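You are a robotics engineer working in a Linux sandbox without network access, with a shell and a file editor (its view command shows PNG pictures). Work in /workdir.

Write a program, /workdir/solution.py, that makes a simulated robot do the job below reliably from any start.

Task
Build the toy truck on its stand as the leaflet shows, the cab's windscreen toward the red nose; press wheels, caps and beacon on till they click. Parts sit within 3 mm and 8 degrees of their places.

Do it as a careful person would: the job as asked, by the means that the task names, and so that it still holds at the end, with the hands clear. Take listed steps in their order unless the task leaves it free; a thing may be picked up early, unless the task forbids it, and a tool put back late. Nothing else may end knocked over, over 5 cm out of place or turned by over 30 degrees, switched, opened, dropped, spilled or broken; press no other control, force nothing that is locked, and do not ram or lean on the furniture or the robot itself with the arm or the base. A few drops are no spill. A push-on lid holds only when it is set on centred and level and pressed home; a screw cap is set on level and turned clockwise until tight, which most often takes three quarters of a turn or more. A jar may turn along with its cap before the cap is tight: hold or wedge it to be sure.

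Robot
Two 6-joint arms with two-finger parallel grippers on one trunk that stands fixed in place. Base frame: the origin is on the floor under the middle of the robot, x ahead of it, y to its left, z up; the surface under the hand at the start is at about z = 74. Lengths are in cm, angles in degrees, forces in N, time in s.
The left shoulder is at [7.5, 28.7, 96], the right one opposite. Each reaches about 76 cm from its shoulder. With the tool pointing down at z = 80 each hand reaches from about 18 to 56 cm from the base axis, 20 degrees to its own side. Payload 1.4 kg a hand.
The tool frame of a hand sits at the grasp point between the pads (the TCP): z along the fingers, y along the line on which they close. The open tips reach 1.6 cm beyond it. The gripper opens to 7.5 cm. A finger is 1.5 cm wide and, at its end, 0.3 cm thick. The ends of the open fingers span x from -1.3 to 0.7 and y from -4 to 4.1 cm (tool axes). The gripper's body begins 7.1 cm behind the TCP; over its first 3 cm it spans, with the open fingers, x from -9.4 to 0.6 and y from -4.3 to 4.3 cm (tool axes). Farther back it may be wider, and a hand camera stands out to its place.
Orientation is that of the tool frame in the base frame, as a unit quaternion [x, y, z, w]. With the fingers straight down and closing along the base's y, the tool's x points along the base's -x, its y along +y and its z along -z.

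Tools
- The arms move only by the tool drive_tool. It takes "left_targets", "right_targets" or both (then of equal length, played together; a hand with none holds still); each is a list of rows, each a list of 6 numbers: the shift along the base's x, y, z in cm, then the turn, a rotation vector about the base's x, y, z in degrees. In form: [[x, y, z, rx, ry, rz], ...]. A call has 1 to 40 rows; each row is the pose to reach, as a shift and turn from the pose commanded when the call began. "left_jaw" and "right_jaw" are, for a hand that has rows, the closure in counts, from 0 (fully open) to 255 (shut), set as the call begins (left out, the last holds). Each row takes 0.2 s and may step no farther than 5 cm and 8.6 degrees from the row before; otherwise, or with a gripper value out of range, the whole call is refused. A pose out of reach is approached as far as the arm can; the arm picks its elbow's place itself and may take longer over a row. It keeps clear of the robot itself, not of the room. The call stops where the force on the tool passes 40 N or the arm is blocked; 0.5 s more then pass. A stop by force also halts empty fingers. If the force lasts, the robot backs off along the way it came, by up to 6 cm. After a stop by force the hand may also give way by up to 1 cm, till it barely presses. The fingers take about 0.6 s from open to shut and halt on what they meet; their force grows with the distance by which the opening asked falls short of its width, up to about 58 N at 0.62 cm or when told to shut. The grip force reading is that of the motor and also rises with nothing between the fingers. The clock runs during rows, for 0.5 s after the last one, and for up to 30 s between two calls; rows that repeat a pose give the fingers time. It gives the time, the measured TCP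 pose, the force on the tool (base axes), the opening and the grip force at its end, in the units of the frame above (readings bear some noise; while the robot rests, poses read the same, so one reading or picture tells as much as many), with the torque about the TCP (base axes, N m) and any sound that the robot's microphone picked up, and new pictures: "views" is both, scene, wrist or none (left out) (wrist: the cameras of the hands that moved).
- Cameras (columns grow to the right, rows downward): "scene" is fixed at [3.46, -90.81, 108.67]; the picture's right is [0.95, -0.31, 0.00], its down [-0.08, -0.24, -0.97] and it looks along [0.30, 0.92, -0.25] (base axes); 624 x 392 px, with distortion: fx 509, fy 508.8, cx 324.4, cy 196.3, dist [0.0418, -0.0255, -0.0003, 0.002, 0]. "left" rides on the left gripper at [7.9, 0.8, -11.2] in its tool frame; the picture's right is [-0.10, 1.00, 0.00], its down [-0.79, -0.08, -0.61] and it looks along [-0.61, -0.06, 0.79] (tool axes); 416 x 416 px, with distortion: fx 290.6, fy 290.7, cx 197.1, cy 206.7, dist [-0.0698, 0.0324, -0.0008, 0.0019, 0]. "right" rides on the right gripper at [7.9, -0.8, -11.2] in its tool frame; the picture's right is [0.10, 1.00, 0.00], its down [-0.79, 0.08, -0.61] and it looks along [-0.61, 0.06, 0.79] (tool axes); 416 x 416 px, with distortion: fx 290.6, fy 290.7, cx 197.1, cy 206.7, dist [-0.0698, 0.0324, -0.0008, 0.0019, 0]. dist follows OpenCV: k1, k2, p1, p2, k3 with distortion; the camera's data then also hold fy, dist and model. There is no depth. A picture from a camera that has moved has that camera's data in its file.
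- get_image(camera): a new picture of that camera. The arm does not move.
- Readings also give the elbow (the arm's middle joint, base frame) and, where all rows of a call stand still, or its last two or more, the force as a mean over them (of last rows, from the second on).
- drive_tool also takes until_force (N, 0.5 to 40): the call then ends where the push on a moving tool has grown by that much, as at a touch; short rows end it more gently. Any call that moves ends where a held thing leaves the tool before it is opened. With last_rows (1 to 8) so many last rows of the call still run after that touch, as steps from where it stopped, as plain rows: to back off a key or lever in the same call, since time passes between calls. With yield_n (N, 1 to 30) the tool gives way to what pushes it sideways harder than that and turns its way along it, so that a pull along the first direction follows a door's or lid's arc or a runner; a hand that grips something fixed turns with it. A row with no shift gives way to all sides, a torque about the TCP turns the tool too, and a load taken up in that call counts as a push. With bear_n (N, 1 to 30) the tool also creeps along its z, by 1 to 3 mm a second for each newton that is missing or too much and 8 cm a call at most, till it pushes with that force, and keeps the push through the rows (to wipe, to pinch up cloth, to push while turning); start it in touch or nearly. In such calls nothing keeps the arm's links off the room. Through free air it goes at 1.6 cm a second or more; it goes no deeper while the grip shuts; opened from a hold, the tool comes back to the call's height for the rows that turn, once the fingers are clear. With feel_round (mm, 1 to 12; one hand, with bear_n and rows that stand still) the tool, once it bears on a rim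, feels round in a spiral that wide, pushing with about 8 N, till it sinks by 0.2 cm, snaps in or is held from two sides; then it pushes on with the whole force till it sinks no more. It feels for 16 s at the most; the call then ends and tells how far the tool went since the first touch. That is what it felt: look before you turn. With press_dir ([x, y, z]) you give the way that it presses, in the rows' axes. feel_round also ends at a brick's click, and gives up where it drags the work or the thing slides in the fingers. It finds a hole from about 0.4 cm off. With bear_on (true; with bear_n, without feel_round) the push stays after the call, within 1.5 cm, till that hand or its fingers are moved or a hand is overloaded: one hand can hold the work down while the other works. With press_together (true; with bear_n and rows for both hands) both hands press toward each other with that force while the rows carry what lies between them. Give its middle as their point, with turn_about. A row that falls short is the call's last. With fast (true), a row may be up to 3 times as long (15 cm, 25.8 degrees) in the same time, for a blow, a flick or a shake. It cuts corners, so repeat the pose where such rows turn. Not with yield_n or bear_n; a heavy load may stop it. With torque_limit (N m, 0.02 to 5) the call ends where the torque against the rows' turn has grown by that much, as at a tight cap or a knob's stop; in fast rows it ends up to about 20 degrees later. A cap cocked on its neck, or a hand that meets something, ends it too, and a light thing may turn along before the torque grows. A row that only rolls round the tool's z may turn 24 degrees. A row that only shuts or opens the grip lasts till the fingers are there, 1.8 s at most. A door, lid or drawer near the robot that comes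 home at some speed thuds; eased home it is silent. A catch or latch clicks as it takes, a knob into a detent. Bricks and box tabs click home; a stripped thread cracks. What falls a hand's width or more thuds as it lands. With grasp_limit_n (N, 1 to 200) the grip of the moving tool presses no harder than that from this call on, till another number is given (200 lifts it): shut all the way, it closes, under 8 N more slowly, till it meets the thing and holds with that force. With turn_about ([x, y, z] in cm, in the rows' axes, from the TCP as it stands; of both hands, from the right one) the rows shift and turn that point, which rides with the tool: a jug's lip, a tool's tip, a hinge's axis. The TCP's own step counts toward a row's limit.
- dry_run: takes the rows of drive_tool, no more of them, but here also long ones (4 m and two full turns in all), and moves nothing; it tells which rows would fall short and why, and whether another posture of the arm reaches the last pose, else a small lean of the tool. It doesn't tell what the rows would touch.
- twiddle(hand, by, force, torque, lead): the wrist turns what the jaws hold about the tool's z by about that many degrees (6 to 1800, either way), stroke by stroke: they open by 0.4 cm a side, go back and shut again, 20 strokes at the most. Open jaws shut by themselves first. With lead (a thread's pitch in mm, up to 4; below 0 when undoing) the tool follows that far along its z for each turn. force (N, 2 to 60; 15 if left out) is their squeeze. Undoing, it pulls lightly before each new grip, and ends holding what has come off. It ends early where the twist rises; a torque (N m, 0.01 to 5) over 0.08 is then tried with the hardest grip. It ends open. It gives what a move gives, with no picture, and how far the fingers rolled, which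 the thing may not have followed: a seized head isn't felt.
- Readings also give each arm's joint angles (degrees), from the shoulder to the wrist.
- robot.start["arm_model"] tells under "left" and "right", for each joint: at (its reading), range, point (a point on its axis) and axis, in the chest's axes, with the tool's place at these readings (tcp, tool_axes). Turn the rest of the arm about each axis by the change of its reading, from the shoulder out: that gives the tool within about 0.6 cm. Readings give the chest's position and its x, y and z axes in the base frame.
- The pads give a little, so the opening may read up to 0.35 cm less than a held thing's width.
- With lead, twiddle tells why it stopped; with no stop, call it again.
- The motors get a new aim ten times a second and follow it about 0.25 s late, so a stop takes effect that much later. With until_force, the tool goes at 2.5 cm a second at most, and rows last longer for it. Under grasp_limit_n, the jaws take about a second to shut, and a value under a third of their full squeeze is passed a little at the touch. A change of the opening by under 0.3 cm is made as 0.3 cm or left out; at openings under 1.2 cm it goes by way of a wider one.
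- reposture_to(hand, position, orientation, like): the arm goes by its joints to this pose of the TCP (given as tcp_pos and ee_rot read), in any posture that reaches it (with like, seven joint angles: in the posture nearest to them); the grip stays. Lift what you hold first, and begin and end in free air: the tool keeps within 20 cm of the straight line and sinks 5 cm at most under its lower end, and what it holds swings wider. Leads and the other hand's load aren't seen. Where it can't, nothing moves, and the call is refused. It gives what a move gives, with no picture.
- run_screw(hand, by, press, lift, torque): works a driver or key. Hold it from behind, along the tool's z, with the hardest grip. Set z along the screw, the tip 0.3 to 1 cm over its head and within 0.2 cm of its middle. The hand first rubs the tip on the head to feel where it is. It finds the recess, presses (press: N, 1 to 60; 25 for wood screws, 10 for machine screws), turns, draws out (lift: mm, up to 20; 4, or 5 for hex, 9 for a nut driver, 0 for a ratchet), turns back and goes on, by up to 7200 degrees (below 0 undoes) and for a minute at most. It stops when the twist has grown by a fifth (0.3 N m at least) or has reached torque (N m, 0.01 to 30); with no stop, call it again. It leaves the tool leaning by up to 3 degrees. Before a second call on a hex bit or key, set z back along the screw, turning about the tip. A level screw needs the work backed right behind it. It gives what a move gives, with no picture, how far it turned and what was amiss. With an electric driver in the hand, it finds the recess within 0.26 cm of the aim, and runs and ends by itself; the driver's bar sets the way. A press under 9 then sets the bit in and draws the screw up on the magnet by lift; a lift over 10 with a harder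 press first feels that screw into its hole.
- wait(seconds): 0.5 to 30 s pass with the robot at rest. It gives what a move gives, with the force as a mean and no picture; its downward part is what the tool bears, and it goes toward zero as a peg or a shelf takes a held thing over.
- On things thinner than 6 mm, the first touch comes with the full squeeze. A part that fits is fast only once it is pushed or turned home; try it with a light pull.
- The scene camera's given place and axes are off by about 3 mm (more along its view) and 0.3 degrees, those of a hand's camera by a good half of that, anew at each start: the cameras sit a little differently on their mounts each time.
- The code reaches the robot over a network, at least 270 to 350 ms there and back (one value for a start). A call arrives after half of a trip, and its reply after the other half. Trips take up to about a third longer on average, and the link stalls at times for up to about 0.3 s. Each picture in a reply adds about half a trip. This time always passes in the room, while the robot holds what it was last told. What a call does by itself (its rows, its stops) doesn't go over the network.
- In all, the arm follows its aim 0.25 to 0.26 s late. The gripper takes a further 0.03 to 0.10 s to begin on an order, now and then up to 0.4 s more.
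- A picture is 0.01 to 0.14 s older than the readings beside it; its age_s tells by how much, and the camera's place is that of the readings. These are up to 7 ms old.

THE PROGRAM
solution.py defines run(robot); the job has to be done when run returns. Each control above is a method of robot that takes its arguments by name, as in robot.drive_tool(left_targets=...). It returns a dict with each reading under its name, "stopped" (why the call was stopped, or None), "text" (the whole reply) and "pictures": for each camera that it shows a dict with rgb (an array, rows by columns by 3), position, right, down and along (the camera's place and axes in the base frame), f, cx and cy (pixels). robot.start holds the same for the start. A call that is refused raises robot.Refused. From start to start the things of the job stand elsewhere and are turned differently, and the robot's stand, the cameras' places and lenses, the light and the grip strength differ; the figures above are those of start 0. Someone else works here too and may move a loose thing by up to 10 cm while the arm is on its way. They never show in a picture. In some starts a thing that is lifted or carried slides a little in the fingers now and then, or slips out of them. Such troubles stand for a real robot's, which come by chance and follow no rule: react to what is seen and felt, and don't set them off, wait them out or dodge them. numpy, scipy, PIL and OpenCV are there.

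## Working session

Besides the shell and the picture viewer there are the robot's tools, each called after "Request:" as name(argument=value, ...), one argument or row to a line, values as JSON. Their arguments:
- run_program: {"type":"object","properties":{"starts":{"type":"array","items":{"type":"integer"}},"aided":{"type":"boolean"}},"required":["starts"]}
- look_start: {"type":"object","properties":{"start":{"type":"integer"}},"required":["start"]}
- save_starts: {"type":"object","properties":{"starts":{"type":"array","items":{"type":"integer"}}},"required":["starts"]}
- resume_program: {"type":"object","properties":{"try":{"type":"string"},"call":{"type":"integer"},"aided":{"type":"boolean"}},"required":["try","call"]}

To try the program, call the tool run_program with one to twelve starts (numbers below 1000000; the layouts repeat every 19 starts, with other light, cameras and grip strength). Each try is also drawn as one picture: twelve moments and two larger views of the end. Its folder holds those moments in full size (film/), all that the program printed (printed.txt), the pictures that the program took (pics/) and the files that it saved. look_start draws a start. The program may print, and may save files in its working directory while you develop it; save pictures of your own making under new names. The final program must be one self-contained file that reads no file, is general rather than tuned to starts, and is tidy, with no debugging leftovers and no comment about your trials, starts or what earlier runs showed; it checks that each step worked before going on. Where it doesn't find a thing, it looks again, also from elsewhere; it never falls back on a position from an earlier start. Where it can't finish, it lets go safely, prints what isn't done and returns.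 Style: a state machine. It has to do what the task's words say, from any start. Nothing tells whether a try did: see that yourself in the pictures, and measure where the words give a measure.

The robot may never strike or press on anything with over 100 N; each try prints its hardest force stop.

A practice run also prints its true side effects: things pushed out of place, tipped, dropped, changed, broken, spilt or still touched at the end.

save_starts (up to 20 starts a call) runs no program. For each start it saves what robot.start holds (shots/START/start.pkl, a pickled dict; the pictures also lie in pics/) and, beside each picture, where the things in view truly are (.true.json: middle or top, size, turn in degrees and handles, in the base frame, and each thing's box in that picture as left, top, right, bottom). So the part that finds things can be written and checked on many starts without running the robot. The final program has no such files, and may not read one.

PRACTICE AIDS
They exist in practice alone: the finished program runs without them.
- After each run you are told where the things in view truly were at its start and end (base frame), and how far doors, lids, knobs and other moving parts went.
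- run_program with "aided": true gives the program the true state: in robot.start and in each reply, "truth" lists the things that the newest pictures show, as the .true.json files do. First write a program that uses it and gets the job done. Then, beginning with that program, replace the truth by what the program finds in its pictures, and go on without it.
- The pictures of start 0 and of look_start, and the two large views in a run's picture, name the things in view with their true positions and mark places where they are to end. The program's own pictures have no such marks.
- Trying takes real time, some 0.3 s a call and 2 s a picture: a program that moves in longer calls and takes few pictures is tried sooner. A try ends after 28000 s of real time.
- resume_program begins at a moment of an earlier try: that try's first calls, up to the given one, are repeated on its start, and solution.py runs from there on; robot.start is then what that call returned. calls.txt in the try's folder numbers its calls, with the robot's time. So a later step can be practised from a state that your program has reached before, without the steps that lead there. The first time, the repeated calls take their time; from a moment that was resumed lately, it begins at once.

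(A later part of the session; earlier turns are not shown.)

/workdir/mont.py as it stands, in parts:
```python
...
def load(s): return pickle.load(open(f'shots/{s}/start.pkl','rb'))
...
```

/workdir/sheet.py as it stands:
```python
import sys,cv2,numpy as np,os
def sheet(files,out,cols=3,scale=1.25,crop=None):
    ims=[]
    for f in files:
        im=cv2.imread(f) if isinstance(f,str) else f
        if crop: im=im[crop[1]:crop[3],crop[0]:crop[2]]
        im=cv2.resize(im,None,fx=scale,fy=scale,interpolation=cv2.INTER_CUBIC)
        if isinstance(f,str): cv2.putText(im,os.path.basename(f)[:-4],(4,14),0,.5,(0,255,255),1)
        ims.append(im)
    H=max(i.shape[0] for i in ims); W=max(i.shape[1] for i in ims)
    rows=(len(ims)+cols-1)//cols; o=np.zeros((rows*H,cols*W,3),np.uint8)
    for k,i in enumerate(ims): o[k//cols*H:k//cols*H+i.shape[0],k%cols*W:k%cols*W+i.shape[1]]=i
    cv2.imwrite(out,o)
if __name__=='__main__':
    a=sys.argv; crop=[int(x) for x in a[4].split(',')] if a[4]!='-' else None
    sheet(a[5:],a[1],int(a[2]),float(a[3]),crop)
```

View /workdir/v/a.png

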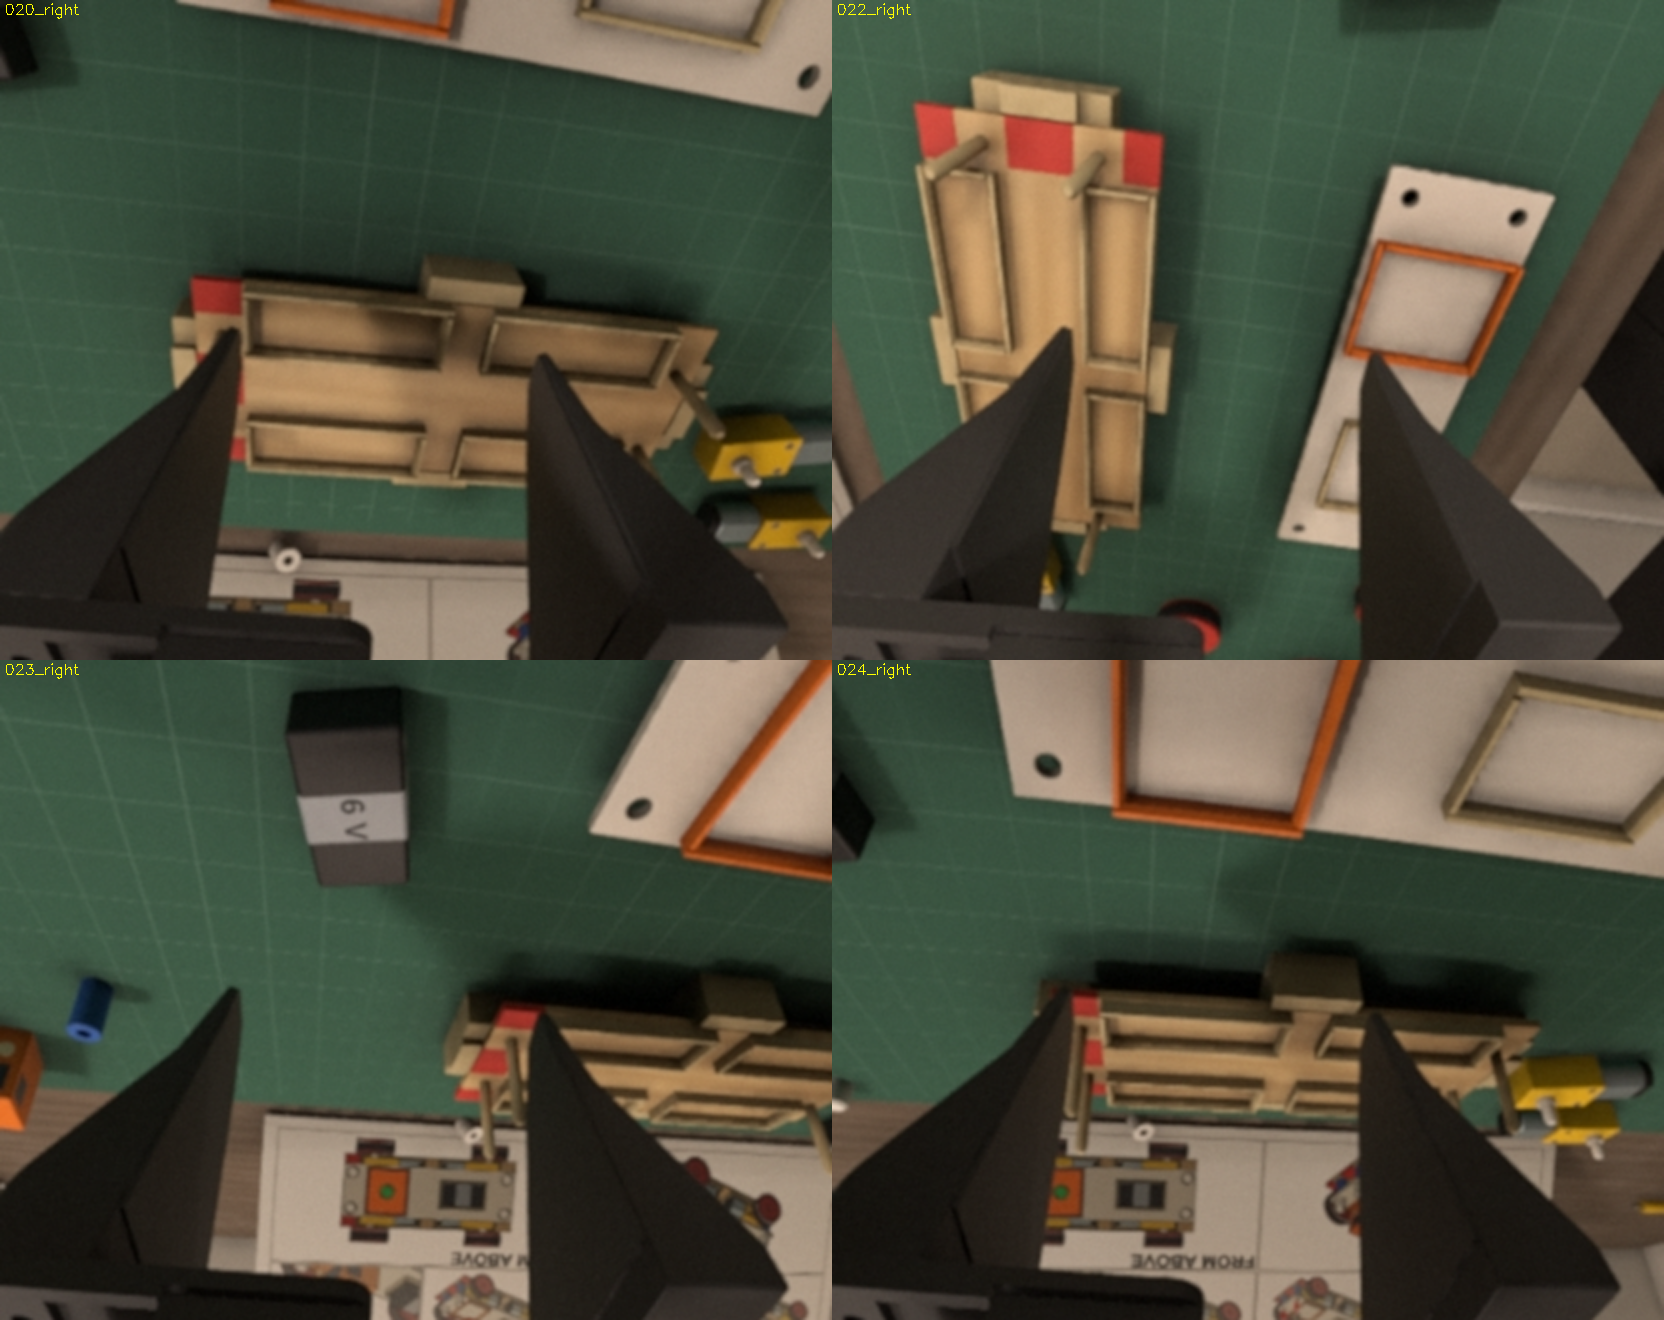

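```bash
cd /workdir; cat > kin.py <<'E'
import numpy as np
from scipy.spatial.transform import Rotation as Rot
def rx(a): c,s=np.cos(a),np.sin(a); return np.array([[1,0,0],[0,c,-s],[0,s,c]])
def ry(a): c,s=np.cos(a),np.sin(a); return np.array([[c,0,s],[0,1,0],[-s,0,c]])
def rz(a): c,s=np.cos(a),np.sin(a); return np.array([[c,-s,0],[s,c,0],[0,0,1]])
PAR=np.array([6,30,96,2,26.4,24.5,6,7.41,16.6,4.4])
LIM=np.radians([[-148,173],[-88,118],[2,175],[-88,88],[2,178],[-118,118]])
def fk(side,q,P=PAR):
    # side +1 left, -1 right
    R=rz(-side*q[0]); p=np.array([P[0],side*P[1],P[2]])+R@[P[3],0,0]
    R=R@ry(q[1]); p=p+R@[0,0,P[4]]
    R=R@ry(q[2]); p=p+R@[-P[6],0,P[5]]
    R=R@ry(q[3]); p=p+R@[0,0,P[7]]
    R=R@rx(-side*(q[4]-np.pi/2))@rz(-side*q[5])
    return p+R@[P[9],0,P[8]],R
def ik(side,p,R,P=PAR):
    w=p-R@[P[9],0,P[8]]-[P[0],side*P[1],P[2]]
    yaw=np.arctan2(w[1],w[0]); L=rz(-yaw)@R
    pitch=np.arctan2(L[0,2],L[2,2])%(2*np.pi)
    M=ry(-pitch)@L
    b=np.arctan2(-M[1,2],M[2,2]); c=np.arctan2(-M[0,1],M[0,0])
    r=np.hypot(w[0],w[1])-P[3]-P[7]*np.sin(pitch); h=w[2]-P[7]*np.cos(pitch)
    l2=np.hypot(P[5],P[6]); k=(r*r+h*h-P[4]**2-l2**2)/(2*P[4]*l2)
    if abs(k)>1: return None
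    e=np.arccos(k); q2=np.arctan2(r,h)-np.arctan2(l2*np.sin(e),P[4]+l2*np.cos(e)); q3=e+np.arctan2(P[6],P[5])
    return np.array([-side*yaw,q2,q3,pitch-q2-q3,np.pi/2-side*b,-side*c])
if __name__=='__main__':
    from mont import load
    np.set_printoptions(precision=3,suppress=True,linewidth=200)
    for s in range(0,19,3):
        d=load(s)
        for h,sd in (('left',1),('right',-1)):
            m=d['arm_model'][h]; q=np.radians(np.delete(m['at'],2)); p,R=fk(sd,q)
            print(s,h,p-[0,0,96]-m['tcp'],np.degrees(Rot.from_matrix(R@np.array(m['tool_axes'])).as_rotvec()),p-d[h+'_tcp_pos'],np.degrees(ik(sd,p,R)-q))
E
python3 kin.py
```

```text
0 left [-0.007 -0.003  0.021] [-0.004 -0.001 -0.002] [-0.007 -0.023  0.031] [ 0.  0. -0.  0.  0.  0.]
0 right [0.003 0.003 0.021] [ 0.002 -0.009  0.007] [0.003 0.003 0.031] [-0.  0. -0. -0.  0.  0.]
3 left [-0.006  0.001  0.02 ] [-0.004  0.006  0.002] [-0.006 -0.009  0.02 ] [ 0.  0. -0.  0.  0. -0.]
3 right [-0.008  0.002  0.019] [-0.008  0.008  0.006] [0.002 0.002 0.019] [ 0. -0. -0.  0.  0. -0.]
6 left [ 0.001 -0.001  0.021] [-0.006 -0.008  0.006] [ 0.031 -0.021  0.001] [ 0. -0.  0.  0.  0.  0.]
6 right [-0.003 -0.001  0.02 ] [ 0.003  0.004 -0.002] [-0.023 -0.011  0.03 ] [ 0. -0.  0. -0.  0.  0.]
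9 left [ 0.002 -0.003  0.023] [0.002 0.002 0.001] [ 0.002 -0.013  0.033] [ 0. -0.  0. -0.  0. -0.]
9 right [ 0.003 -0.004  0.023] [-0.008 -0.004  0.004] [-0.027 -0.014  0.013] [ 0. -0.  0. -0.  0. -0.]
12 left [0.001 0.007 0.023] [-0.003 -0.003  0.002] [0.011 0.007 0.003] [ 0.  0. -0.  0.  0.  0.]
12 right [-0.     0.004  0.022] [ 0.002  0.002 -0.004] [0.01  0.014 0.032] [-0.  0. -0.  0.  0. -0.]
15 left [-0.007  0.002  0.025] [-0.004 -0.001 -0.006] [0.013 0.002 0.035] [-0. -0.  0.  0.  0.  0.]
15 right [-0.003 -0.     0.013] [-0.01   0.007  0.003] [-0.003 -0.02   0.013] [-0.  0. -0.  0.  0. -0.]
18 left [0.005 0.001 0.022] [-0.004  0.003  0.   ] [0.015 0.001 0.032] [ 0. -0.  0.  0.  0.  0.]
18 right [ 0.007 -0.004  0.018] [ 0.    -0.008 -0.002] [ 0.007 -0.014  0.008] [ 0. -0.  0. -0.  0.  0.]
```

```bash
cd /workdir; sed -i 's/7.41,16.6,4.4/7.41,16.62,4.4/' kin.py; sed -n '1,/^if __name__/p' kin.py | head -n -1 > xlib.py; cat >> xlib.py <<'E'
import pickle, time
np.set_printoptions(precision=2,suppress=True,linewidth=200)
DOWN=np.array([[-1,0,0],[0,1,0],[0,0,-1.]])
def rv(*v): return Rot.from_rotvec(np.radians(v)).as_matrix()
def ori(yaw=0,tilt=0,roll=0): return rv(0,0,yaw)@rv(roll,0,0)@rv(0,-tilt,0)@DOWN
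LOG=[]
def save(): pickle.dump(LOG,open('log.pkl','wb'))
class Arm:
    def __init__(s,robot,h):
        s.robot,s.h=robot,h; s.r=robot.start; s.side=1 if h=='left' else -1
        s.p=np.array(s.r[h+'_tcp_pos'],float); s.R=Rot.from_quat(s.r[h+'_ee_rot']).as_matrix()
        if s.r['clock']==0: s.R=DOWN
    def meas(s): return np.array(s.r[s.h+'_tcp_pos']),Rot.from_quat(s.r[s.h+'_ee_rot']).as_matrix()
    def ok(s,p,R):
        q=ik(s.side,np.array(p,float),R)
        return q is not None and np.all(q>LIM[:,0]+.03) and np.all(q<LIM[:,1]-.03) and q[2]>np.radians(22)
    def rows(s,poses,views='none',jaw=None,quiet=False,**kw):
        rows=[[float(x) for x in [*(p-s.p),*np.degrees(Rot.from_matrix(R@s.R.T).as_rotvec())]] for p,R in poses]
        args={s.h+'_targets':rows,'views':views,**kw}
        if jaw is not None: args[s.h+'_jaw']=jaw
        t0=time.time(); s.r=s.robot.drive_tool(**args); s.p,s.R=poses[-1]; p,R=poses[-1]
        mp,mR=s.meas()
        LOG.append(dict(h=s.h,cmd=(p,R),dt=time.time()-t0,r={k:v for k,v in s.r.items() if k!='pictures'},pics=s.r['pictures']))
        if not quiet: print(len(LOG),s.h,'t',s.r['clock'],'cmd',p,'err',mp-p,np.degrees(Rot.from_matrix(mR@R.T).as_rotvec()),'F',s.r[s.h+'_ft_force'],'w',s.r[s.h+'_grip_width'],'stop',s.r['stopped'],'dq',np.degrees(ik(s.side,mp,mR)-ik(s.side,p,R)),'real %.1f'%LOG[-1]['dt'])
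        return s.r
    def go(s,p=None,R=None,v=3.0,w=7.0,hold=1,**kw):
        p=s.p if p is None else np.array(p,float); R=s.R if R is None else R
        if not s.ok(p,R): print('UNREACHABLE',s.h,p); return None
        d=p-s.p; a=Rot.from_matrix(R@s.R.T).as_rotvec()
        n=int(max(1,np.ceil(np.linalg.norm(d)/v),np.ceil(np.degrees(np.linalg.norm(a))/w)))
        poses=[(s.p+d*k/n,Rot.from_rotvec(a*k/n).as_matrix()@s.R) for k in range(1,n+1)]
        return s.rows(poses+[poses[-1]]*hold,**kw)
    def look(s,target,R,dist,**kw):
        # camera looks at target through the free part of the picture
        d=R@np.array([-np.sin(np.radians(22)),0,np.cos(np.radians(22))])
        cam=np.array(target)-d*dist
        return s.go(cam-R@np.array([7.9,0.78*s.side,-11.3]),R,views='wrist',**kw)
E
cat xlib.py > solution.py; cat >> solution.py <<'E'
def run(robot):
    L,Rr=Arm(robot,'left'),Arm(robot,'right')
    c=np.array([44,-3.5,78])
    for A,B in ((Rr,L),(L,Rr)):
        B.go([28,40*B.side,98],DOWN)
        sd=A.side
        for yaw,tilt,roll,dy,dist in [(0,0,0,0,26),(0,0,0,-5,20),(0,0,0,5,20),(0,20,0,5,20),(0,20,0,-5,20),(0,38,0,0,22),(0,-20,0,0,24),(-45*sd,0,0,0,24),(-90*sd,0,0,5,21),(-90*sd,0,0,-5,21),(-90*sd,30,0,0,24),(-90*sd,45,0,8*sd,20),(-130*sd,0,0,0,24),(-45*sd,25,0,0,22),(30*sd,0,0,0,24),(60*sd,0,0,0,24),(0,0,20,0,25),(0,0,-20,0,25)]:
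            A.look(c+[0,dy,0],ori(yaw,tilt,roll),dist)
        A.look([36,-3.5,77],ori(0,0,0),34)
        A.look([29,-3.5,77],ori(0,-10,0),22)
        A.look([29,-3.5,77],ori(-90*sd,0,0),24)
        A.look([29,-3.5,77],ori(-90*sd,35,0),24)
        A.go([35,10*sd,95],DOWN)
    # parts
    for t,dist in (([36.8,27,77],17),([35.8,16,76.5],17)):
        for yaw,tilt in ((0,0),(0,30),(-70,0),(-70,35)): L.look(t,ori(yaw,tilt),dist)
    L.go([28,40,98],DOWN)
    for t,dist in (([48.2,-35.5,78],19),([31.9,-18.9,76],17),([42.7,-28.6,76],17),([22,-25.3,75],17),([55.7,-9.7,75],20)):
        for yaw,tilt in ((0,0),(70,0),(70,35)): Rr.look(t,ori(yaw,tilt),dist)
    # the right gripper seen by the left camera
    Rr.go([35,-5,92],DOWN)
    L.look([37,-5,95],ori(-90,50),30)
    Rr.go(jaw=255,hold=4,views='wrist'); L.look([37,-5,95],ori(-90,55),27)
    Rr.go([35,-5,92],ori(90),views='wrist'); L.look([35,-5,95],ori(-90,50),30)
    Rr.go(jaw=0,hold=4,views='wrist'); L.look([35,-5,95],ori(-90,55),30)
    L.go([28,40,98],DOWN)
    Rr.go([44,-12,88],DOWN)
    for j in (50,100,150,200,230,255,0): Rr.go(jaw=j,hold=3,views='wrist')
    for ax in range(3):
        for d in [.1]*6+[-.1]*10+[.3]*3:
            p=Rr.p.copy(); p[ax]+=d; Rr.go(p)
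    save()
E
```

```text
(no output)
```

Request:
run_program(
  starts=[0],
)

```text
start 0: the program crashed; ended at 198 s after 78 calls; force stops 0; side effects: none; picture: runs/004_start0/film.png
truly, at the start (base frame, cm): drive motor middle [36.8, 27.0, 76.7], turned -163.0 degrees; drive motor middle [45.0, 12.2, 76.7], turned 100.0 degrees; drive motor middle [55.2, 33.3, 75.6], turned 73.0 degrees; drive motor middle [50.2, 14.5, 76.7], turned -85.0 degrees; spacer middle [21.6, -25.3, 74.6], turned 93.0 degrees; spacer middle [23.7, -21.1, 76.2], turned 123.0 degrees; spacer middle [41.7, -39.2, 75.1], turned 164.0 degrees; spacer middle [42.7, -28.6, 76.2], turned -95.0 degrees; truck deck middle [29.0, -3.5, 76.6], turned -91.0 degrees; truck cab middle [48.2, -35.5, 77.3], turned 166.0 degrees; battery pack middle [31.9, -18.9, 75.9], turned 12.0 degrees; bottle cap wheel middle [26.7, 21.5, 75.9], turned -105.0 degrees; bottle cap wheel middle [24.2, 11.0, 75.9], turned 102.0 degrees; bottle cap wheel middle [36.5, 34.7, 74.8], turned -60.0 degrees; bottle cap wheel middle [35.8, 16.0, 75.9], turned -90.0 degrees; post cap middle [55.7, -9.7, 74.9], turned 34.0 degrees
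truly, at the end (base frame, cm): drive motor middle [36.8, 27.0, 76.7], turned -163.0 degrees; drive motor middle [44.3, 18.6, 76.7], turned 100.0 degrees; drive motor middle [55.2, 33.3, 75.6], turned 73.0 degrees; drive motor middle [50.2, 14.5, 76.7], turned -85.0 degrees; spacer middle [21.6, -25.3, 74.6], turned 93.0 degrees; spacer middle [23.7, -21.1, 76.2], turned 123.0 degrees; spacer middle [41.7, -39.2, 75.1], turned 164.0 degrees; spacer middle [42.7, -28.6, 76.2], turned -95.0 degrees; truck deck middle [29.0, -3.5, 76.6], turned -91.0 degrees; truck cab middle [48.2, -35.5, 77.3], turned 166.0 degrees; battery pack middle [31.9, -18.9, 75.9], turned 12.0 degrees; bottle cap wheel middle [26.7, 21.5, 75.9], turned -105.0 degrees; bottle cap wheel middle [24.2, 11.0, 75.9], turned 102.0 degrees; bottle cap wheel middle [36.5, 34.7, 74.8], turned -60.0 degrees; bottle cap wheel middle [35.8, 16.0, 75.9], turned -90.0 degrees; post cap middle [56.1, -10.1, 74.7], turned 32.0 degrees
12.  88.] err [11.92 -3.52 -8.77] [-0.9   0.9  95.83] F [-0.5, -0.2, 0.4] w 0.81 stop None dq [ -1.8   34.21 -45.52  11.67   1.08 -97.63] real 1.1
71 right t 188.1 cmd [ 44. -12.  88.] err [11.57 -3.62 -9.17] [-0.52  2.07 95.99] F [1.7, 0.7, -1.8] w 0.0 stop None dq [ -1.71  35.25 -46.63  12.82   1.23 -97.7 ] real 0.9
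72 right t 190.3 cmd [ 44. -12.  88.] err [11.61 -3.58 -8.99] [-0.65  1.68 95.83] F [2.9, 0.5, -1.9] w 7.48 stop None dq [ -1.71  33.4  -43.31  10.99   1.18 -97.53] real 1.3
73 right t 191.7 cmd [ 44.1 -12.   88. ] err [11.49 -3.62 -9.11] [-0.65  1.81 95.91] F [2.6, 0.1, -0.4] w 7.48 stop None dq [ -1.67  33.01 -42.31  10.47   1.23 -97.58] real 0.5
74 right t 192.9 cmd [ 44.2 -12.   88. ] err [11.39 -3.62 -9.11] [-0.65  1.81 95.91] F [2.7, 1.0, -1.0] w 7.48 stop None dq [ -1.62  32.75 -41.84  10.27   1.23 -97.53] real 0.5
75 right t 194.1 cmd [ 44.3 -12.   88. ] err [11.99 -3.37 -8.59] [-1.55 -0.   95.83] F [-1.3, -0.7, 1.6] w 7.48 stop None dq [ -1.6   33.88 -45.51  11.01   1.23 -97.45] real 0.5
76 right t 195.3 cmd [ 44.4 -12.   88. ] err [11.63 -3.51 -8.73] [-1.16  0.77 95.83] F [-0.5, -0.6, 0.6] w 7.48 stop None dq [ -1.59  34.17 -45.81  11.79   1.23 -97.43] real 0.9
77 right t 196.5 cmd [ 44.5 -12.   88. ] err [11.53 -3.52 -8.74] [-1.16  0.77 95.83] F [0.0, -0.3, 1.1] w 7.48 stop None dq [ -1.55  33.61 -44.73  11.27   1.23 -97.39] real 0.5
Traceback (most recent call last):
  File "solution.py", line 94, in run
    p=Rr.p.copy(); p[ax]+=d; Rr.go(p)
                             ~~~~~^^^
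  File "solution.py", line 58, in go
    return s.rows(poses+[poses[-1]]*hold,**kw)
           ~~~~~~^^^^^^^^^^^^^^^^^^^^^^^^^^^^^
  File "solution.py", line 50, in rows
    if not quiet: print(len(LOG),s.h,'t',s.r['clock'],'cmd',p,'err',mp-p,np.degrees(Rot.from_matrix(mR@R.T).as_rotvec()),'F',s.r[s.h+'_ft_force'],'w',s.r[s.h+'_grip_width'],'stop',s.r['stopped'],'dq',np.degrees(ik(s.side,mp,mR)-ik(s.side,p,R)),'real %.1f'%LOG[-1]['dt'])
                                                                                                                                                                                                                   ~~~~~~~~~~~~~~~~^~~~~~~~~~~~~~~
TypeError: unsupported operand type(s) for -: 'NoneType' and 'float'
```

```bash
cd /workdir; sed -e 's/cmd//; s/stop None//; s/  */ /g' runs/004_start0/printed.txt | cut -c1-170 | sed -n '1,26p;44,76p'
```

```text
1 left t 3.3 [28. 40. 98.] err [-0.5 0.04 0.21] [0.46 0.11 0.11] F [-1.6, -0.8, -1.1] w 7.51 dq [-0.18 -1.03 0.61 0.37 0.47 -0.06] real 1.4
2 right t 5.7 [42.16 -2.72 90.81] err [-0.18 -0.05 -0.29] [-0.34 0.92 0.46] F [6.2, 4.6, 0.3] w 7.51 dq [ 0.03 0.97 -1.01 0.99 -0.22 -0.43] real 1.3
3 right t 7.5 [44.41 -7.72 85.24] err [-0.23 -0.02 -0.28] [-0.11 0.57 0. ] F [-1.5, -0.8, -1.8] w 7.51 dq [ 0.05 0.19 0.41 -0.03 -0.16 0.05] real 1.1
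UNREACHABLE right [44.41 2.28 85.24]
4 right t 9.4 [41.91 2.28 84.95] err [-0.05 -0.02 -0.17] [0.15 0.55 0.49] F [1.5, 0.4, -0.2] w 7.51 dq [-0.17 0.22 -0.05 0.01 -0.63 -0.53] real 1.1
5 right t 11.4 [41.91 -7.72 84.95] err [-0.12 0.06 0.09] [-0.21 0.3 -0.15] F [3.0, 1.9, -0.5] w 7.51 dq [ 0.17 0.11 -0.45 0.77 0.1 0.31] real 1.1
6 right t 13.2 [38.13 -2.72 84.96] err [-0.14 0.19 0.07] [-0.04 0.55 0.83] F [1.2, 1.1, -0.3] w 7.51 dq [ 0.1 0.03 -0.43 0.57 -0.68 -0.53] real 1.1
UNREACHABLE right [46.72 -2.72 88.66]
7 right t 16.2 [42.68 -3.72 88.95] err [-0.28 -0. -0.1 ] [-0.54 0.4 -0.08] F [6.4, 5.0, 0.9] w 7.51 dq [0.25 0.14 0.09 0.41 0.19 0.33] real 1.5
UNREACHABLE right [43.22 1.53 86.17]
8 right t 18.7 [43.22 -8.47 86.17] err [-0.13 -0.09 -0.07] [-0.32 0.32 -0. ] F [0.1, 0.4, 0.1] w 7.51 dq [0.03 0.12 0.01 0.32 0.08 0.03] real 1.3
9 right t 20.9 [43.22 -9.92 86.94] err [ 0.03 -0.2 -0.02] [-0.67 0.16 0.04] F [-1.5, -0.2, -0.7] w 7.51 dq [-0.05 0.25 -0.49 0.75 0.53 -0.23] real 1.2
10 right t 22.6 [ 43.22 -16.33 83.41] err [ 0.07 -0.13 0.24] [-0.61 -0.06 -0.29] F [0.2, -0.1, 0.8] w 7.51 dq [ 0.05 -0.39 -0.24 0.42 0.66 0.35] real 1.0
11 right t 25.7 [44.1 -4.84 88.95] err [-0.12 0.19 -0.02] [-0.1 0.05 0.1 ] F [-4.8, -3.2, -0.2] w 7.51 dq [ 0.3 0.17 -0.23 0.16 0.05 0.2 ] real 1.5
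12 right t 29.4 [40.51 -5.89 86.1 ] err [-0.25 -0.03 -0.02] [-0.28 0.73 0.55] F [0.1, 0.6, -0.1] w 7.51 dq [ 0.05 0.14 -0.35 1. -0.37 -0.38] real 1.8
13 right t 33.0 [43.45 -2.28 88.95] err [-0.01 -0.12 -0.06] [-0.19 0.17 0.34] F [3.6, 1.1, 0.3] w 7.51 dq [-0.08 0.22 -0.25 0.28 0.07 -0.42] real 1.6
14 right t 35.1 [44.13 -2.17 88.95] err [-0. 0.01 -0.23] [0.07 0.35 0.41] F [5.9, 3.3, 0.8] w 7.51 dq [-0.08 0.49 -0.3 0.08 -0.24 -0.49] real 1.3
15 right t 38.1 [42.53 -6.83 89.43] err [-0. 0.02 -0.17] [-0.08 0.23 0.04] F [3.7, 2.0, 0.5] w 7.51 dq [ 0.02 0.33 -0.15 0.06 -0.02 -0.02] real 1.5
UNREACHABLE right [42.53 1.3 88.9 ]
16 right t 40.3 [31.16 -2.72 97.22] err [0.09 0.14 0.08] [0.34 0.23 0.34] F [-1.6, -1.8, -1.4] w 7.51 dq [-0.08 0.41 -0.76 0.29 -0.41 -0.42] real 1.2
17 right t 42.2 [30.24 -2.72 86.02] err [-0.07 -0.01 0.43] [-0.08 0.1 0.35] F [-0.8, -1.2, 0.8] w 7.51 dq [ 0.1 -0.24 -0.59 0.98 0.03 -0.25] real 1.0
18 right t 46.0 [28.22 -4.59 87.95] err [-0.1 -0.05 -0.03] [-0.49 0.16 -0.16] F [2.3, 3.0, -1.4] w 7.51 dq [ 0.13 0.28 -0.25 0.45 0.16 0.3 ] real 1.8
19 right t 48.1 [ 28.22 -10.68 85.35] err [-0.03 -0.09 0.08] [-0.69 0.26 -0. ] F [2.4, 0.7, 0.6] w 7.51 dq [ 0.14 0.09 -0.58 1.08 0.48 -0.02] real 1.2
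20 right t 52.1 [ 35. -10. 95.] err [-0.08 0.17 0.03] [0.23 0.23 0.46] F [-3.5, -1.0, -1.6] w 7.51 dq [ 0.19 0.17 -0.27 0.18 -0.31 -0.27] real 1.4
21 right t 55.3 [ 28. -40. 98.] err [-0.12 -0.11 0.1 ] [-0.23 0.23 -0.11] F [-2.2, 1.1, -1.4] w 7.51 dq [-0.14 -0.03 -0.15 0.32 0.3 -0.02] real 1.4
UNREACHABLE left [42.16 -4.28 90.81]
UNREACHABLE left [31.16 -4.28 97.22]
30 left t 78.7 [30.24 -4.28 86.02] err [0.08 0.01 0.41] [-0.4 -0.13 -0.66] F [-1.9, 2.3, 0.7] w 7.51 dq [-0.07 -0.29 -0.47 0.47 -0.09 -0.75] real 1.1
31 left t 82.5 [28.22 -2.41 87.95] err [-0.05 0.07 -0.19] [-0. 0.16 0.16] F [2.8, -3.8, 0.8] w 7.51 dq [-0.06 -0.01 0.47 -0.37 -0.14 0.1 ] real 1.7
32 left t 84.6 [28.22 3.68 85.35] err [ 0.1 0.01 -0.12] [ 0.1 -0.24 0.33] F [1.1, -1.7, 0.7] w 7.51 dq [ 0.02 0.13 0.17 -0.5 0.36 0.24] real 1.2
33 left t 88.6 [35. 10. 95.] err [ 0.07 -0.01 0.1 ] [ 0. -0.46 -0.46] F [-0.1, 1.4, 0.6] w 7.51 dq [ 0.1 -0.2 -0.01 -0.18 0.23 -0.35] real 1.4
34 left t 91.2 [38.33 26.22 81.46] err [-0.14 -0.33 -0.04] [ 0.46 -0.46 0.23] F [-1.2, -0.5, 1.2] w 7.51 dq [ 0.74 -0.5 0.83 -0.73 0.51 0.96] real 1.5
35 left t 93.4 [35.9 26.22 81.63] err [-0.12 -0.03 -0.03] [ 0.28 0.2 -0.16] F [2.2, -1.0, -1.4] w 7.51 dq [ 0.24 -0.03 0.03 0.24 0.25 -0.06] real 1.1
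36 left t 96.8 [36.59 25.29 81.46] err [-0.06 -0.11 -0.02] [-0.36 -0.31 0.11] F [-3.4, 1.1, 1.2] w 7.51 dq [ 0.08 -0.35 0.5 -0.55 -0.26 0.19] real 1.7
37 left t 98.9 [35.62 27.96 81.53] err [ 0.01 0.09 -0.01] [0.45 0.11 0.41] F [0.9, 0.5, -0.3] w 7.51 dq [ 0.11 -0.12 0.06 -0.19 0.54 0.52] real 1.3
38 left t 102.5 [37.33 15.22 80.96] err [-0.08 -0.11 0.06] [ 0. -0.46 -0.46] F [-2.6, 1.2, 0.5] w 7.51 dq [ 0.32 -0.47 0.55 -0.5 0.18 -0.14] real 1.7
39 left t 104.6 [34.9 15.22 81.13] err [-0.07 -0.09 -0. ] [ 0.31 0.34 -0.27] F [1.5, -1.6, -0.5] w 7.51 dq [ 0.24 0.21 -0.43 0.66 0.06 -0.07] real 1.2
40 left t 108.0 [35.59 14.29 80.96] err [ 0.06 -0.02 0.15] [-0.17 -0.44 0.2 ] F [-2.0, 1.9, 0.4] w 7.51 dq [ 0.01 -0.42 0.23 -0.27 0.1 0.21] real 1.6
41 left t 110.2 [34.62 16.96 81.03] err [-0.08 0.04 -0.03] [-0.02 -0. 0.32] F [2.0, -0.2, -1.1] w 7.51 dq [-0.01 -0.17 0.36 -0.35 0.1 0.33] real 1.2
42 left t 113.8 [28. 40. 98.] err [-0.07 -0.14 -0.03] [-0.11 -0.46 -0.57] F [-1.6, -1.2, -1.7] w 7.51 dq [ 0.14 -0.64 0.65 -0.4 -0.27 -0.43] real 1.4
43 right t 116.6 [ 48.98 -34.72 84.32] err [0.05 0.08 0.14] [-0. 0.23 0.34] F [-4.1, 0.4, 0.1] w 7.51 dq [ 0.14 0.33 -0.89 0.79 0.02 -0.2 ] real 1.6
44 right t 120.0 [ 47.73 -34.5 84.32] err [ 0.01 -0.01 -0.17] [-0.01 0.41 0.05] F [3.9, 0.4, -1.1] w 7.51 dq [-0.01 0.52 -0.47 0.36 0.01 -0.06] real 1.7
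45 right t 122.2 [ 46.45 -38.04 83.62] err [ 0.17 -0.13 0.05] [-0.91 -0.3 0.05] F [1.3, -0.5, 1.4] w 7.51 dq [ 0.2 -0.19 0.02 -0.51 0.76 0.17] real 1.3
46 right t 125.8 [ 33.43 -18.12 80.46] err [ 0.14 -0.02 0.04] [0.23 0.23 0.34] F [-1.4, -1.2, 0.4] w 7.51 dq [-0.21 0.31 -0.54 0.37 -0.29 -0.56] real 1.8
47 right t 128.9 [ 31.69 -17.19 80.46] err [-0.06 0.02 0.01] [-0.36 0.31 0.05] F [2.6, 1.6, -1.2] w 7.51 dq [ 0.17 0.3 -0.38 0.53 0.14 0.12] real 1.6
48 right t 131.1 [ 30.72 -19.86 80.53] err [-0.11 -0.12 0.02] [-0.8 0.23 -0.04] F [2.3, 0.1, -1.1] w 7.51 dq [ 0.28 -0.23 -0.14 0.72 0.8 0.07] real 1.3
49 right t 134.6 [ 44.23 -27.82 80.46] err [-0.1 0.05 0.2 ] [ 0.23 -0.11 0.8 ] F [-2.8, -0.1, -0.8] w 7.51 dq [ 0.07 -0.51 0.38 -0. -0.22 -0.73] real 1.7
50 right t 137.8 [ 42.49 -26.89 80.46] err [-0.02 -0.02 -0.14] [ 0.08 0.48 -0.11] F [-1.0, -1.1, -0.5] w 7.51 dq [-0.1 0.49 -0.44 0.41 -0.17 0.01] real 1.5
51 right t 140.0 [ 41.52 -29.56 80.53] err [-0.03 -0.15 -0. ] [-0.53 -0.03 0.08] F [-1.4, 0.8, -0.1] w 7.51 dq [-0.02 -0.12 0.05 0.07 0.5 -0.19] real 1.2
52 right t 143.6 [ 23.53 -24.52 79.46] err [ 0.01 0.14 -0.06] [0.23 0.11 0.57] F [-0.3, -1.2, 0.0] w 7.51 dq [ 0.26 0.29 -0.12 -0.12 -0.25 -0.31] real 1.6
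53 right t 146.6 [ 21.79 -23.59 79.46] err [ 0.43 -0.09 0.02] [ -0.07 0.09 -11.59] F [1.2, -0.1, 0.4] w 7.51 dq [-2.84 1.74 -1.98 0.35 0. 8.75] real 1.5
54 right t 147.7 [ 20.82 -26.26 79.53] err [ 1.4 2.58 -0.05] [-31.63 15.35 -11.21] F [1.2, -0.1, -0.9] w 7.51 dq [ 36.67 21.48 -19.86 6.68 34.15 45.74] real 0.9
UNREACHABLE right [56.11 -8.92 82.24]
UNREACHABLE right [55.11 -9.05 82.24]
55 right t 150.9 [ 53.66 -13.02 81.17] err [-2.35 1.25 -0.45] [-31.74 16.2 -10.8 ] F [-0.6, 0.7, 0.5] w 7.51 dq [ 10.63 31.28 -61.66 52.73 28. 16.59] real 2.0
56 right t 152.0 [35. -5. 92.] err [ 15.34 -6.66 -11.01] [-0.12 2.86 56.19] F [2.9, 0.6, -1.3] w 7.51 dq [-11.55 45. -57.57 15.32 0.25 -67.75] real 0.5
57 left t 156.0 [ 36.22 9.8 103.06] err [-0.19 0.31 0.01] [0.13 0.06 0.51] F [-4.8, -0.8, -2.0] w 7.51 dq [-0.33 -0.75 0.73 -0.03 0.17 0.19] real 1.9
58 right t 158.4 [35. -5. 92.] err [ 15.65 -6.55 -10.84] [-0.12 1.79 56.1 ] F [3.2, 1.6, -0.7] w 0.0 dq [-11.61 43.37 -54.85 13.2 0.2 -67.72] real 1.2
59 left t 160.0 [ 36.22 7.52 101.06] err [-0.09 0.09 -0.03] [-0.02 -0.36 0.19] F [1.8, 0.2, 1.0] w 7.51 dq [-0.02 -0.6 0.78 -0.64 0.17 0.15] real 0.9
```

```bash
cd /workdir; p=runs/004_start0/pics; ls $p/*.png | xargs -n1 basename | tr '\n' ' '; python3 sheet.py v/a.png 3 1.4 0,0,416,320 $(ls $p/*right.png | sed -n '2,13p')
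```

```text
000_left.png 000_right.png 000_scene.png 002_right.png 004_right.png 005_right.png 006_right.png 008_right.png 009_right.png 010_right.png 012_right.png 013_right.png 014_right.png 016_right.png 017_right.png 019_right.png 020_right.png 022_right.png 023_right.png 024_right.png 026_right.png 030_left.png 032_left.png 033_left.png 034_left.png 036_left.png 037_left.png 038_left.png 040_left.png 041_left.png 042_left.png 044_left.png 047_left.png 048_left.png 049_left.png 051_left.png 052_left.png 054_left.png 055_left.png 057_left.png 060_right.png 061_right.png 063_right.png 064_right.png 065_right.png 067_right.png 068_right.png 069_right.png 071_right.png 072_right.png 073_right.png 075_right.png 076_right.png 078_left.png 080_right.png 081_left.png 082_right.png 083_left.png 085_right.png 086_left.png 090_right.png 091_right.png 092_right.png 093_right.png 095_right.png 096_right.png 097_right.png 
```

View /workdir/v/a.png

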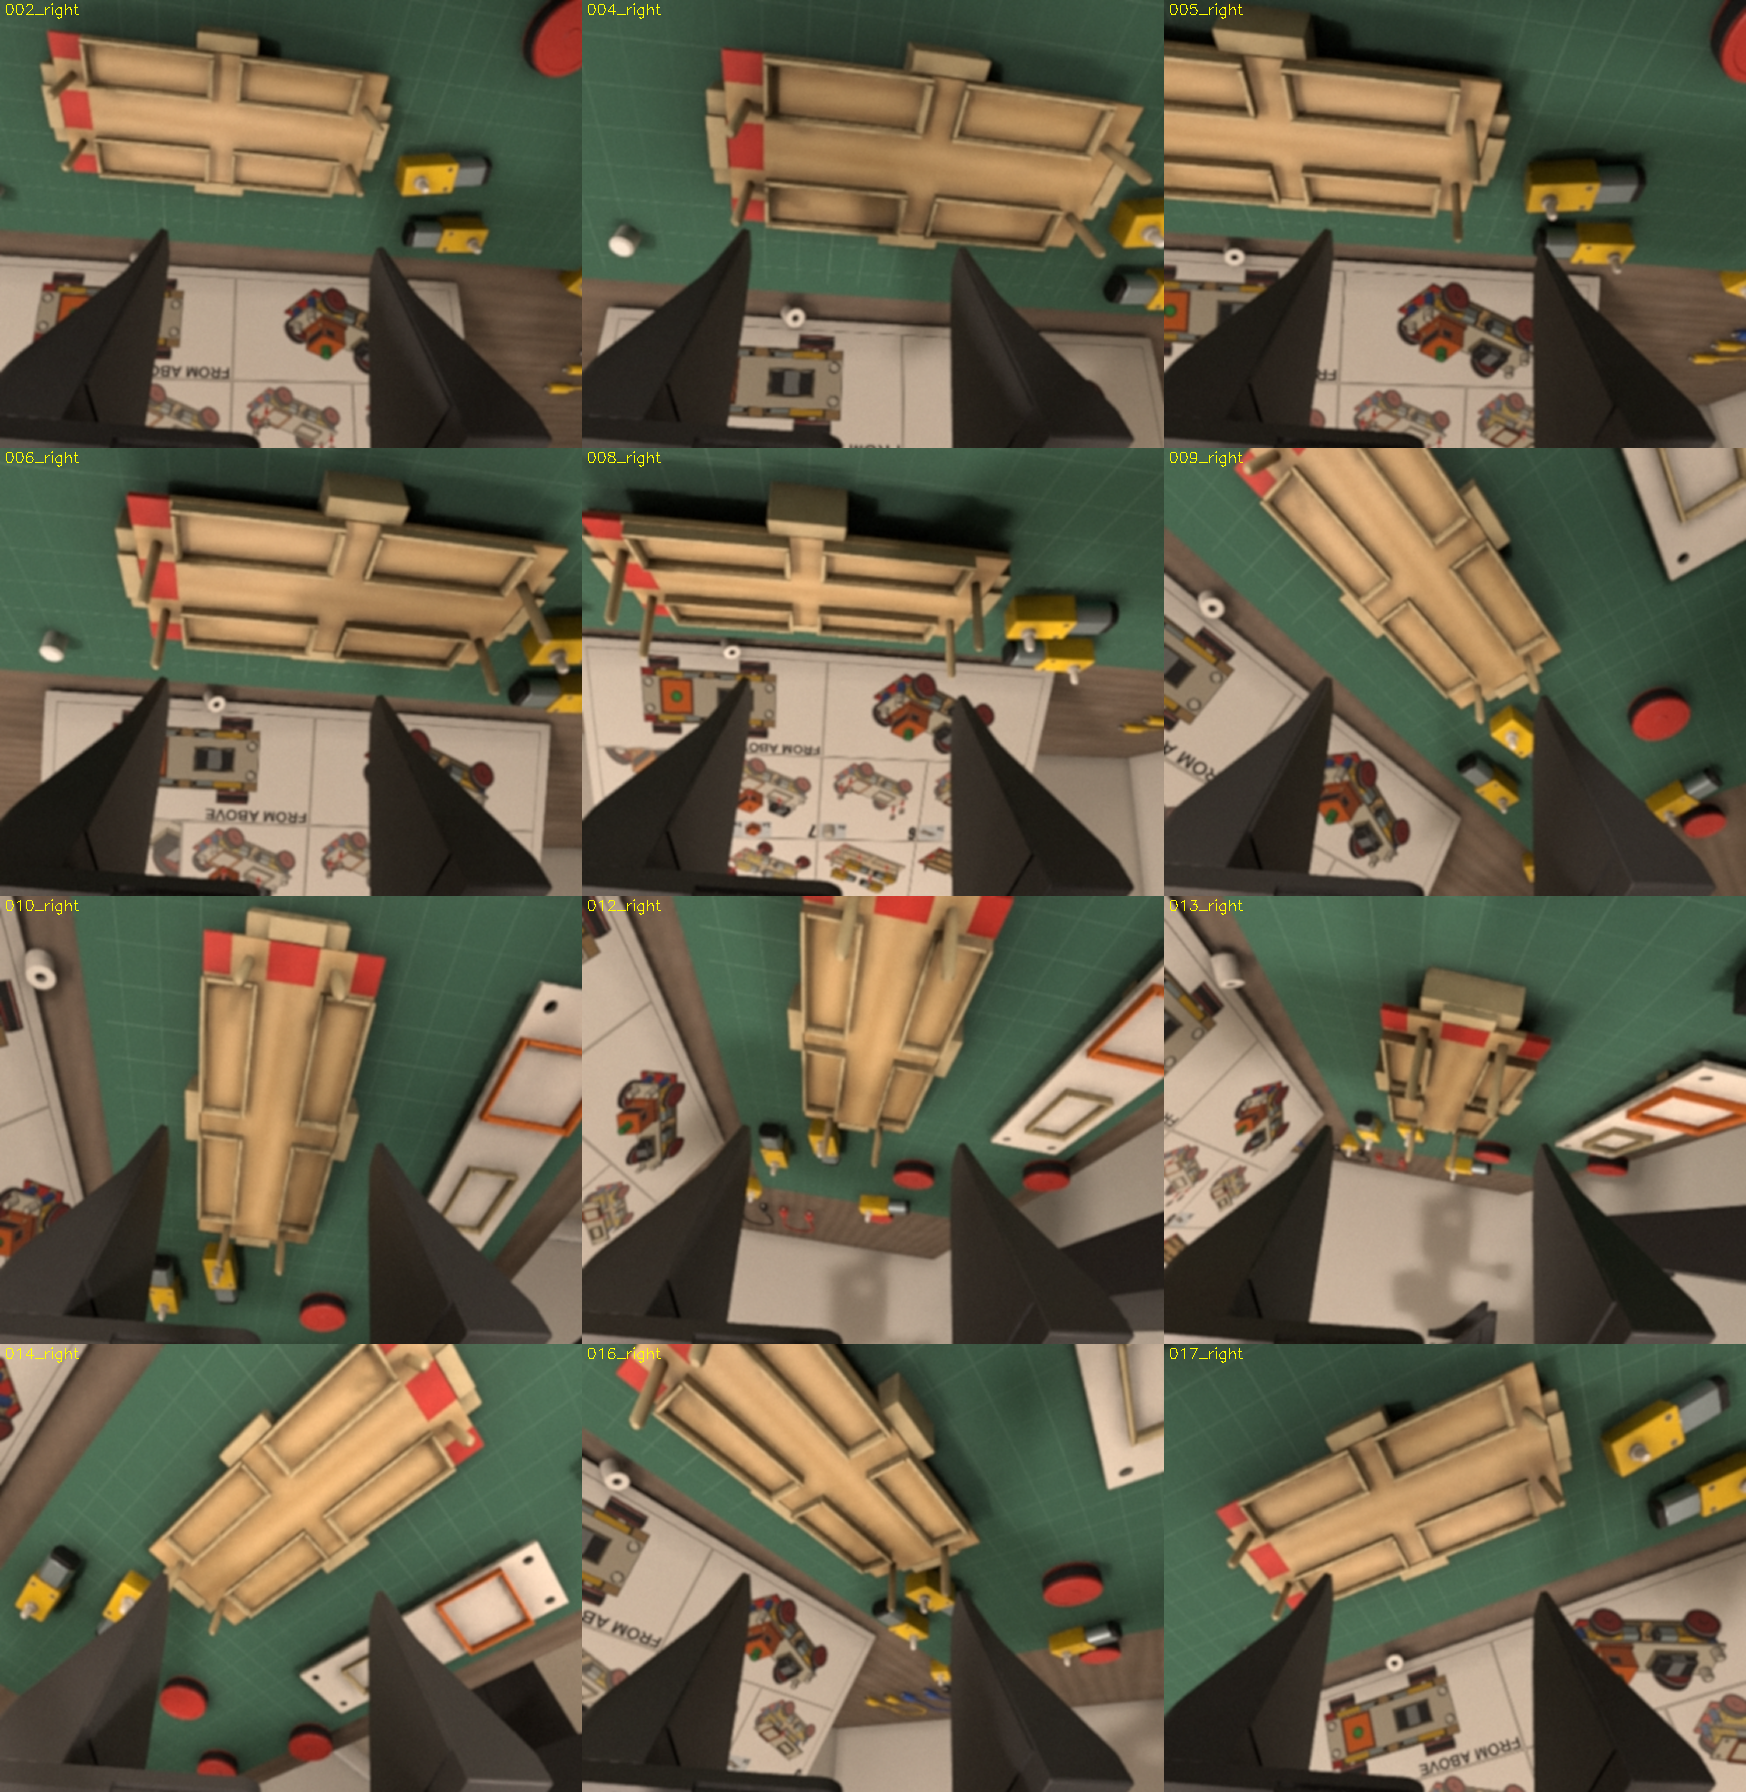

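```bash
cd /workdir; p=runs/004_start0/pics; python3 sheet.py v/a.png 2 2.0 0,0,416,260 $p/030_left.png $p/034_left.png $p/036_left.png $p/044_left.png;  python3 sheet.py v/b.png 4 2.6 125,70,285,200 $p/04[789]_left.png $p/05?_left.png $p/060_right.png $p/061_right.png $p/063_right.png $p/064_right.png $p/068_right.png $p/071_right.png $p/072_right.png $p/076_right.png
```

```text
(no output)
```

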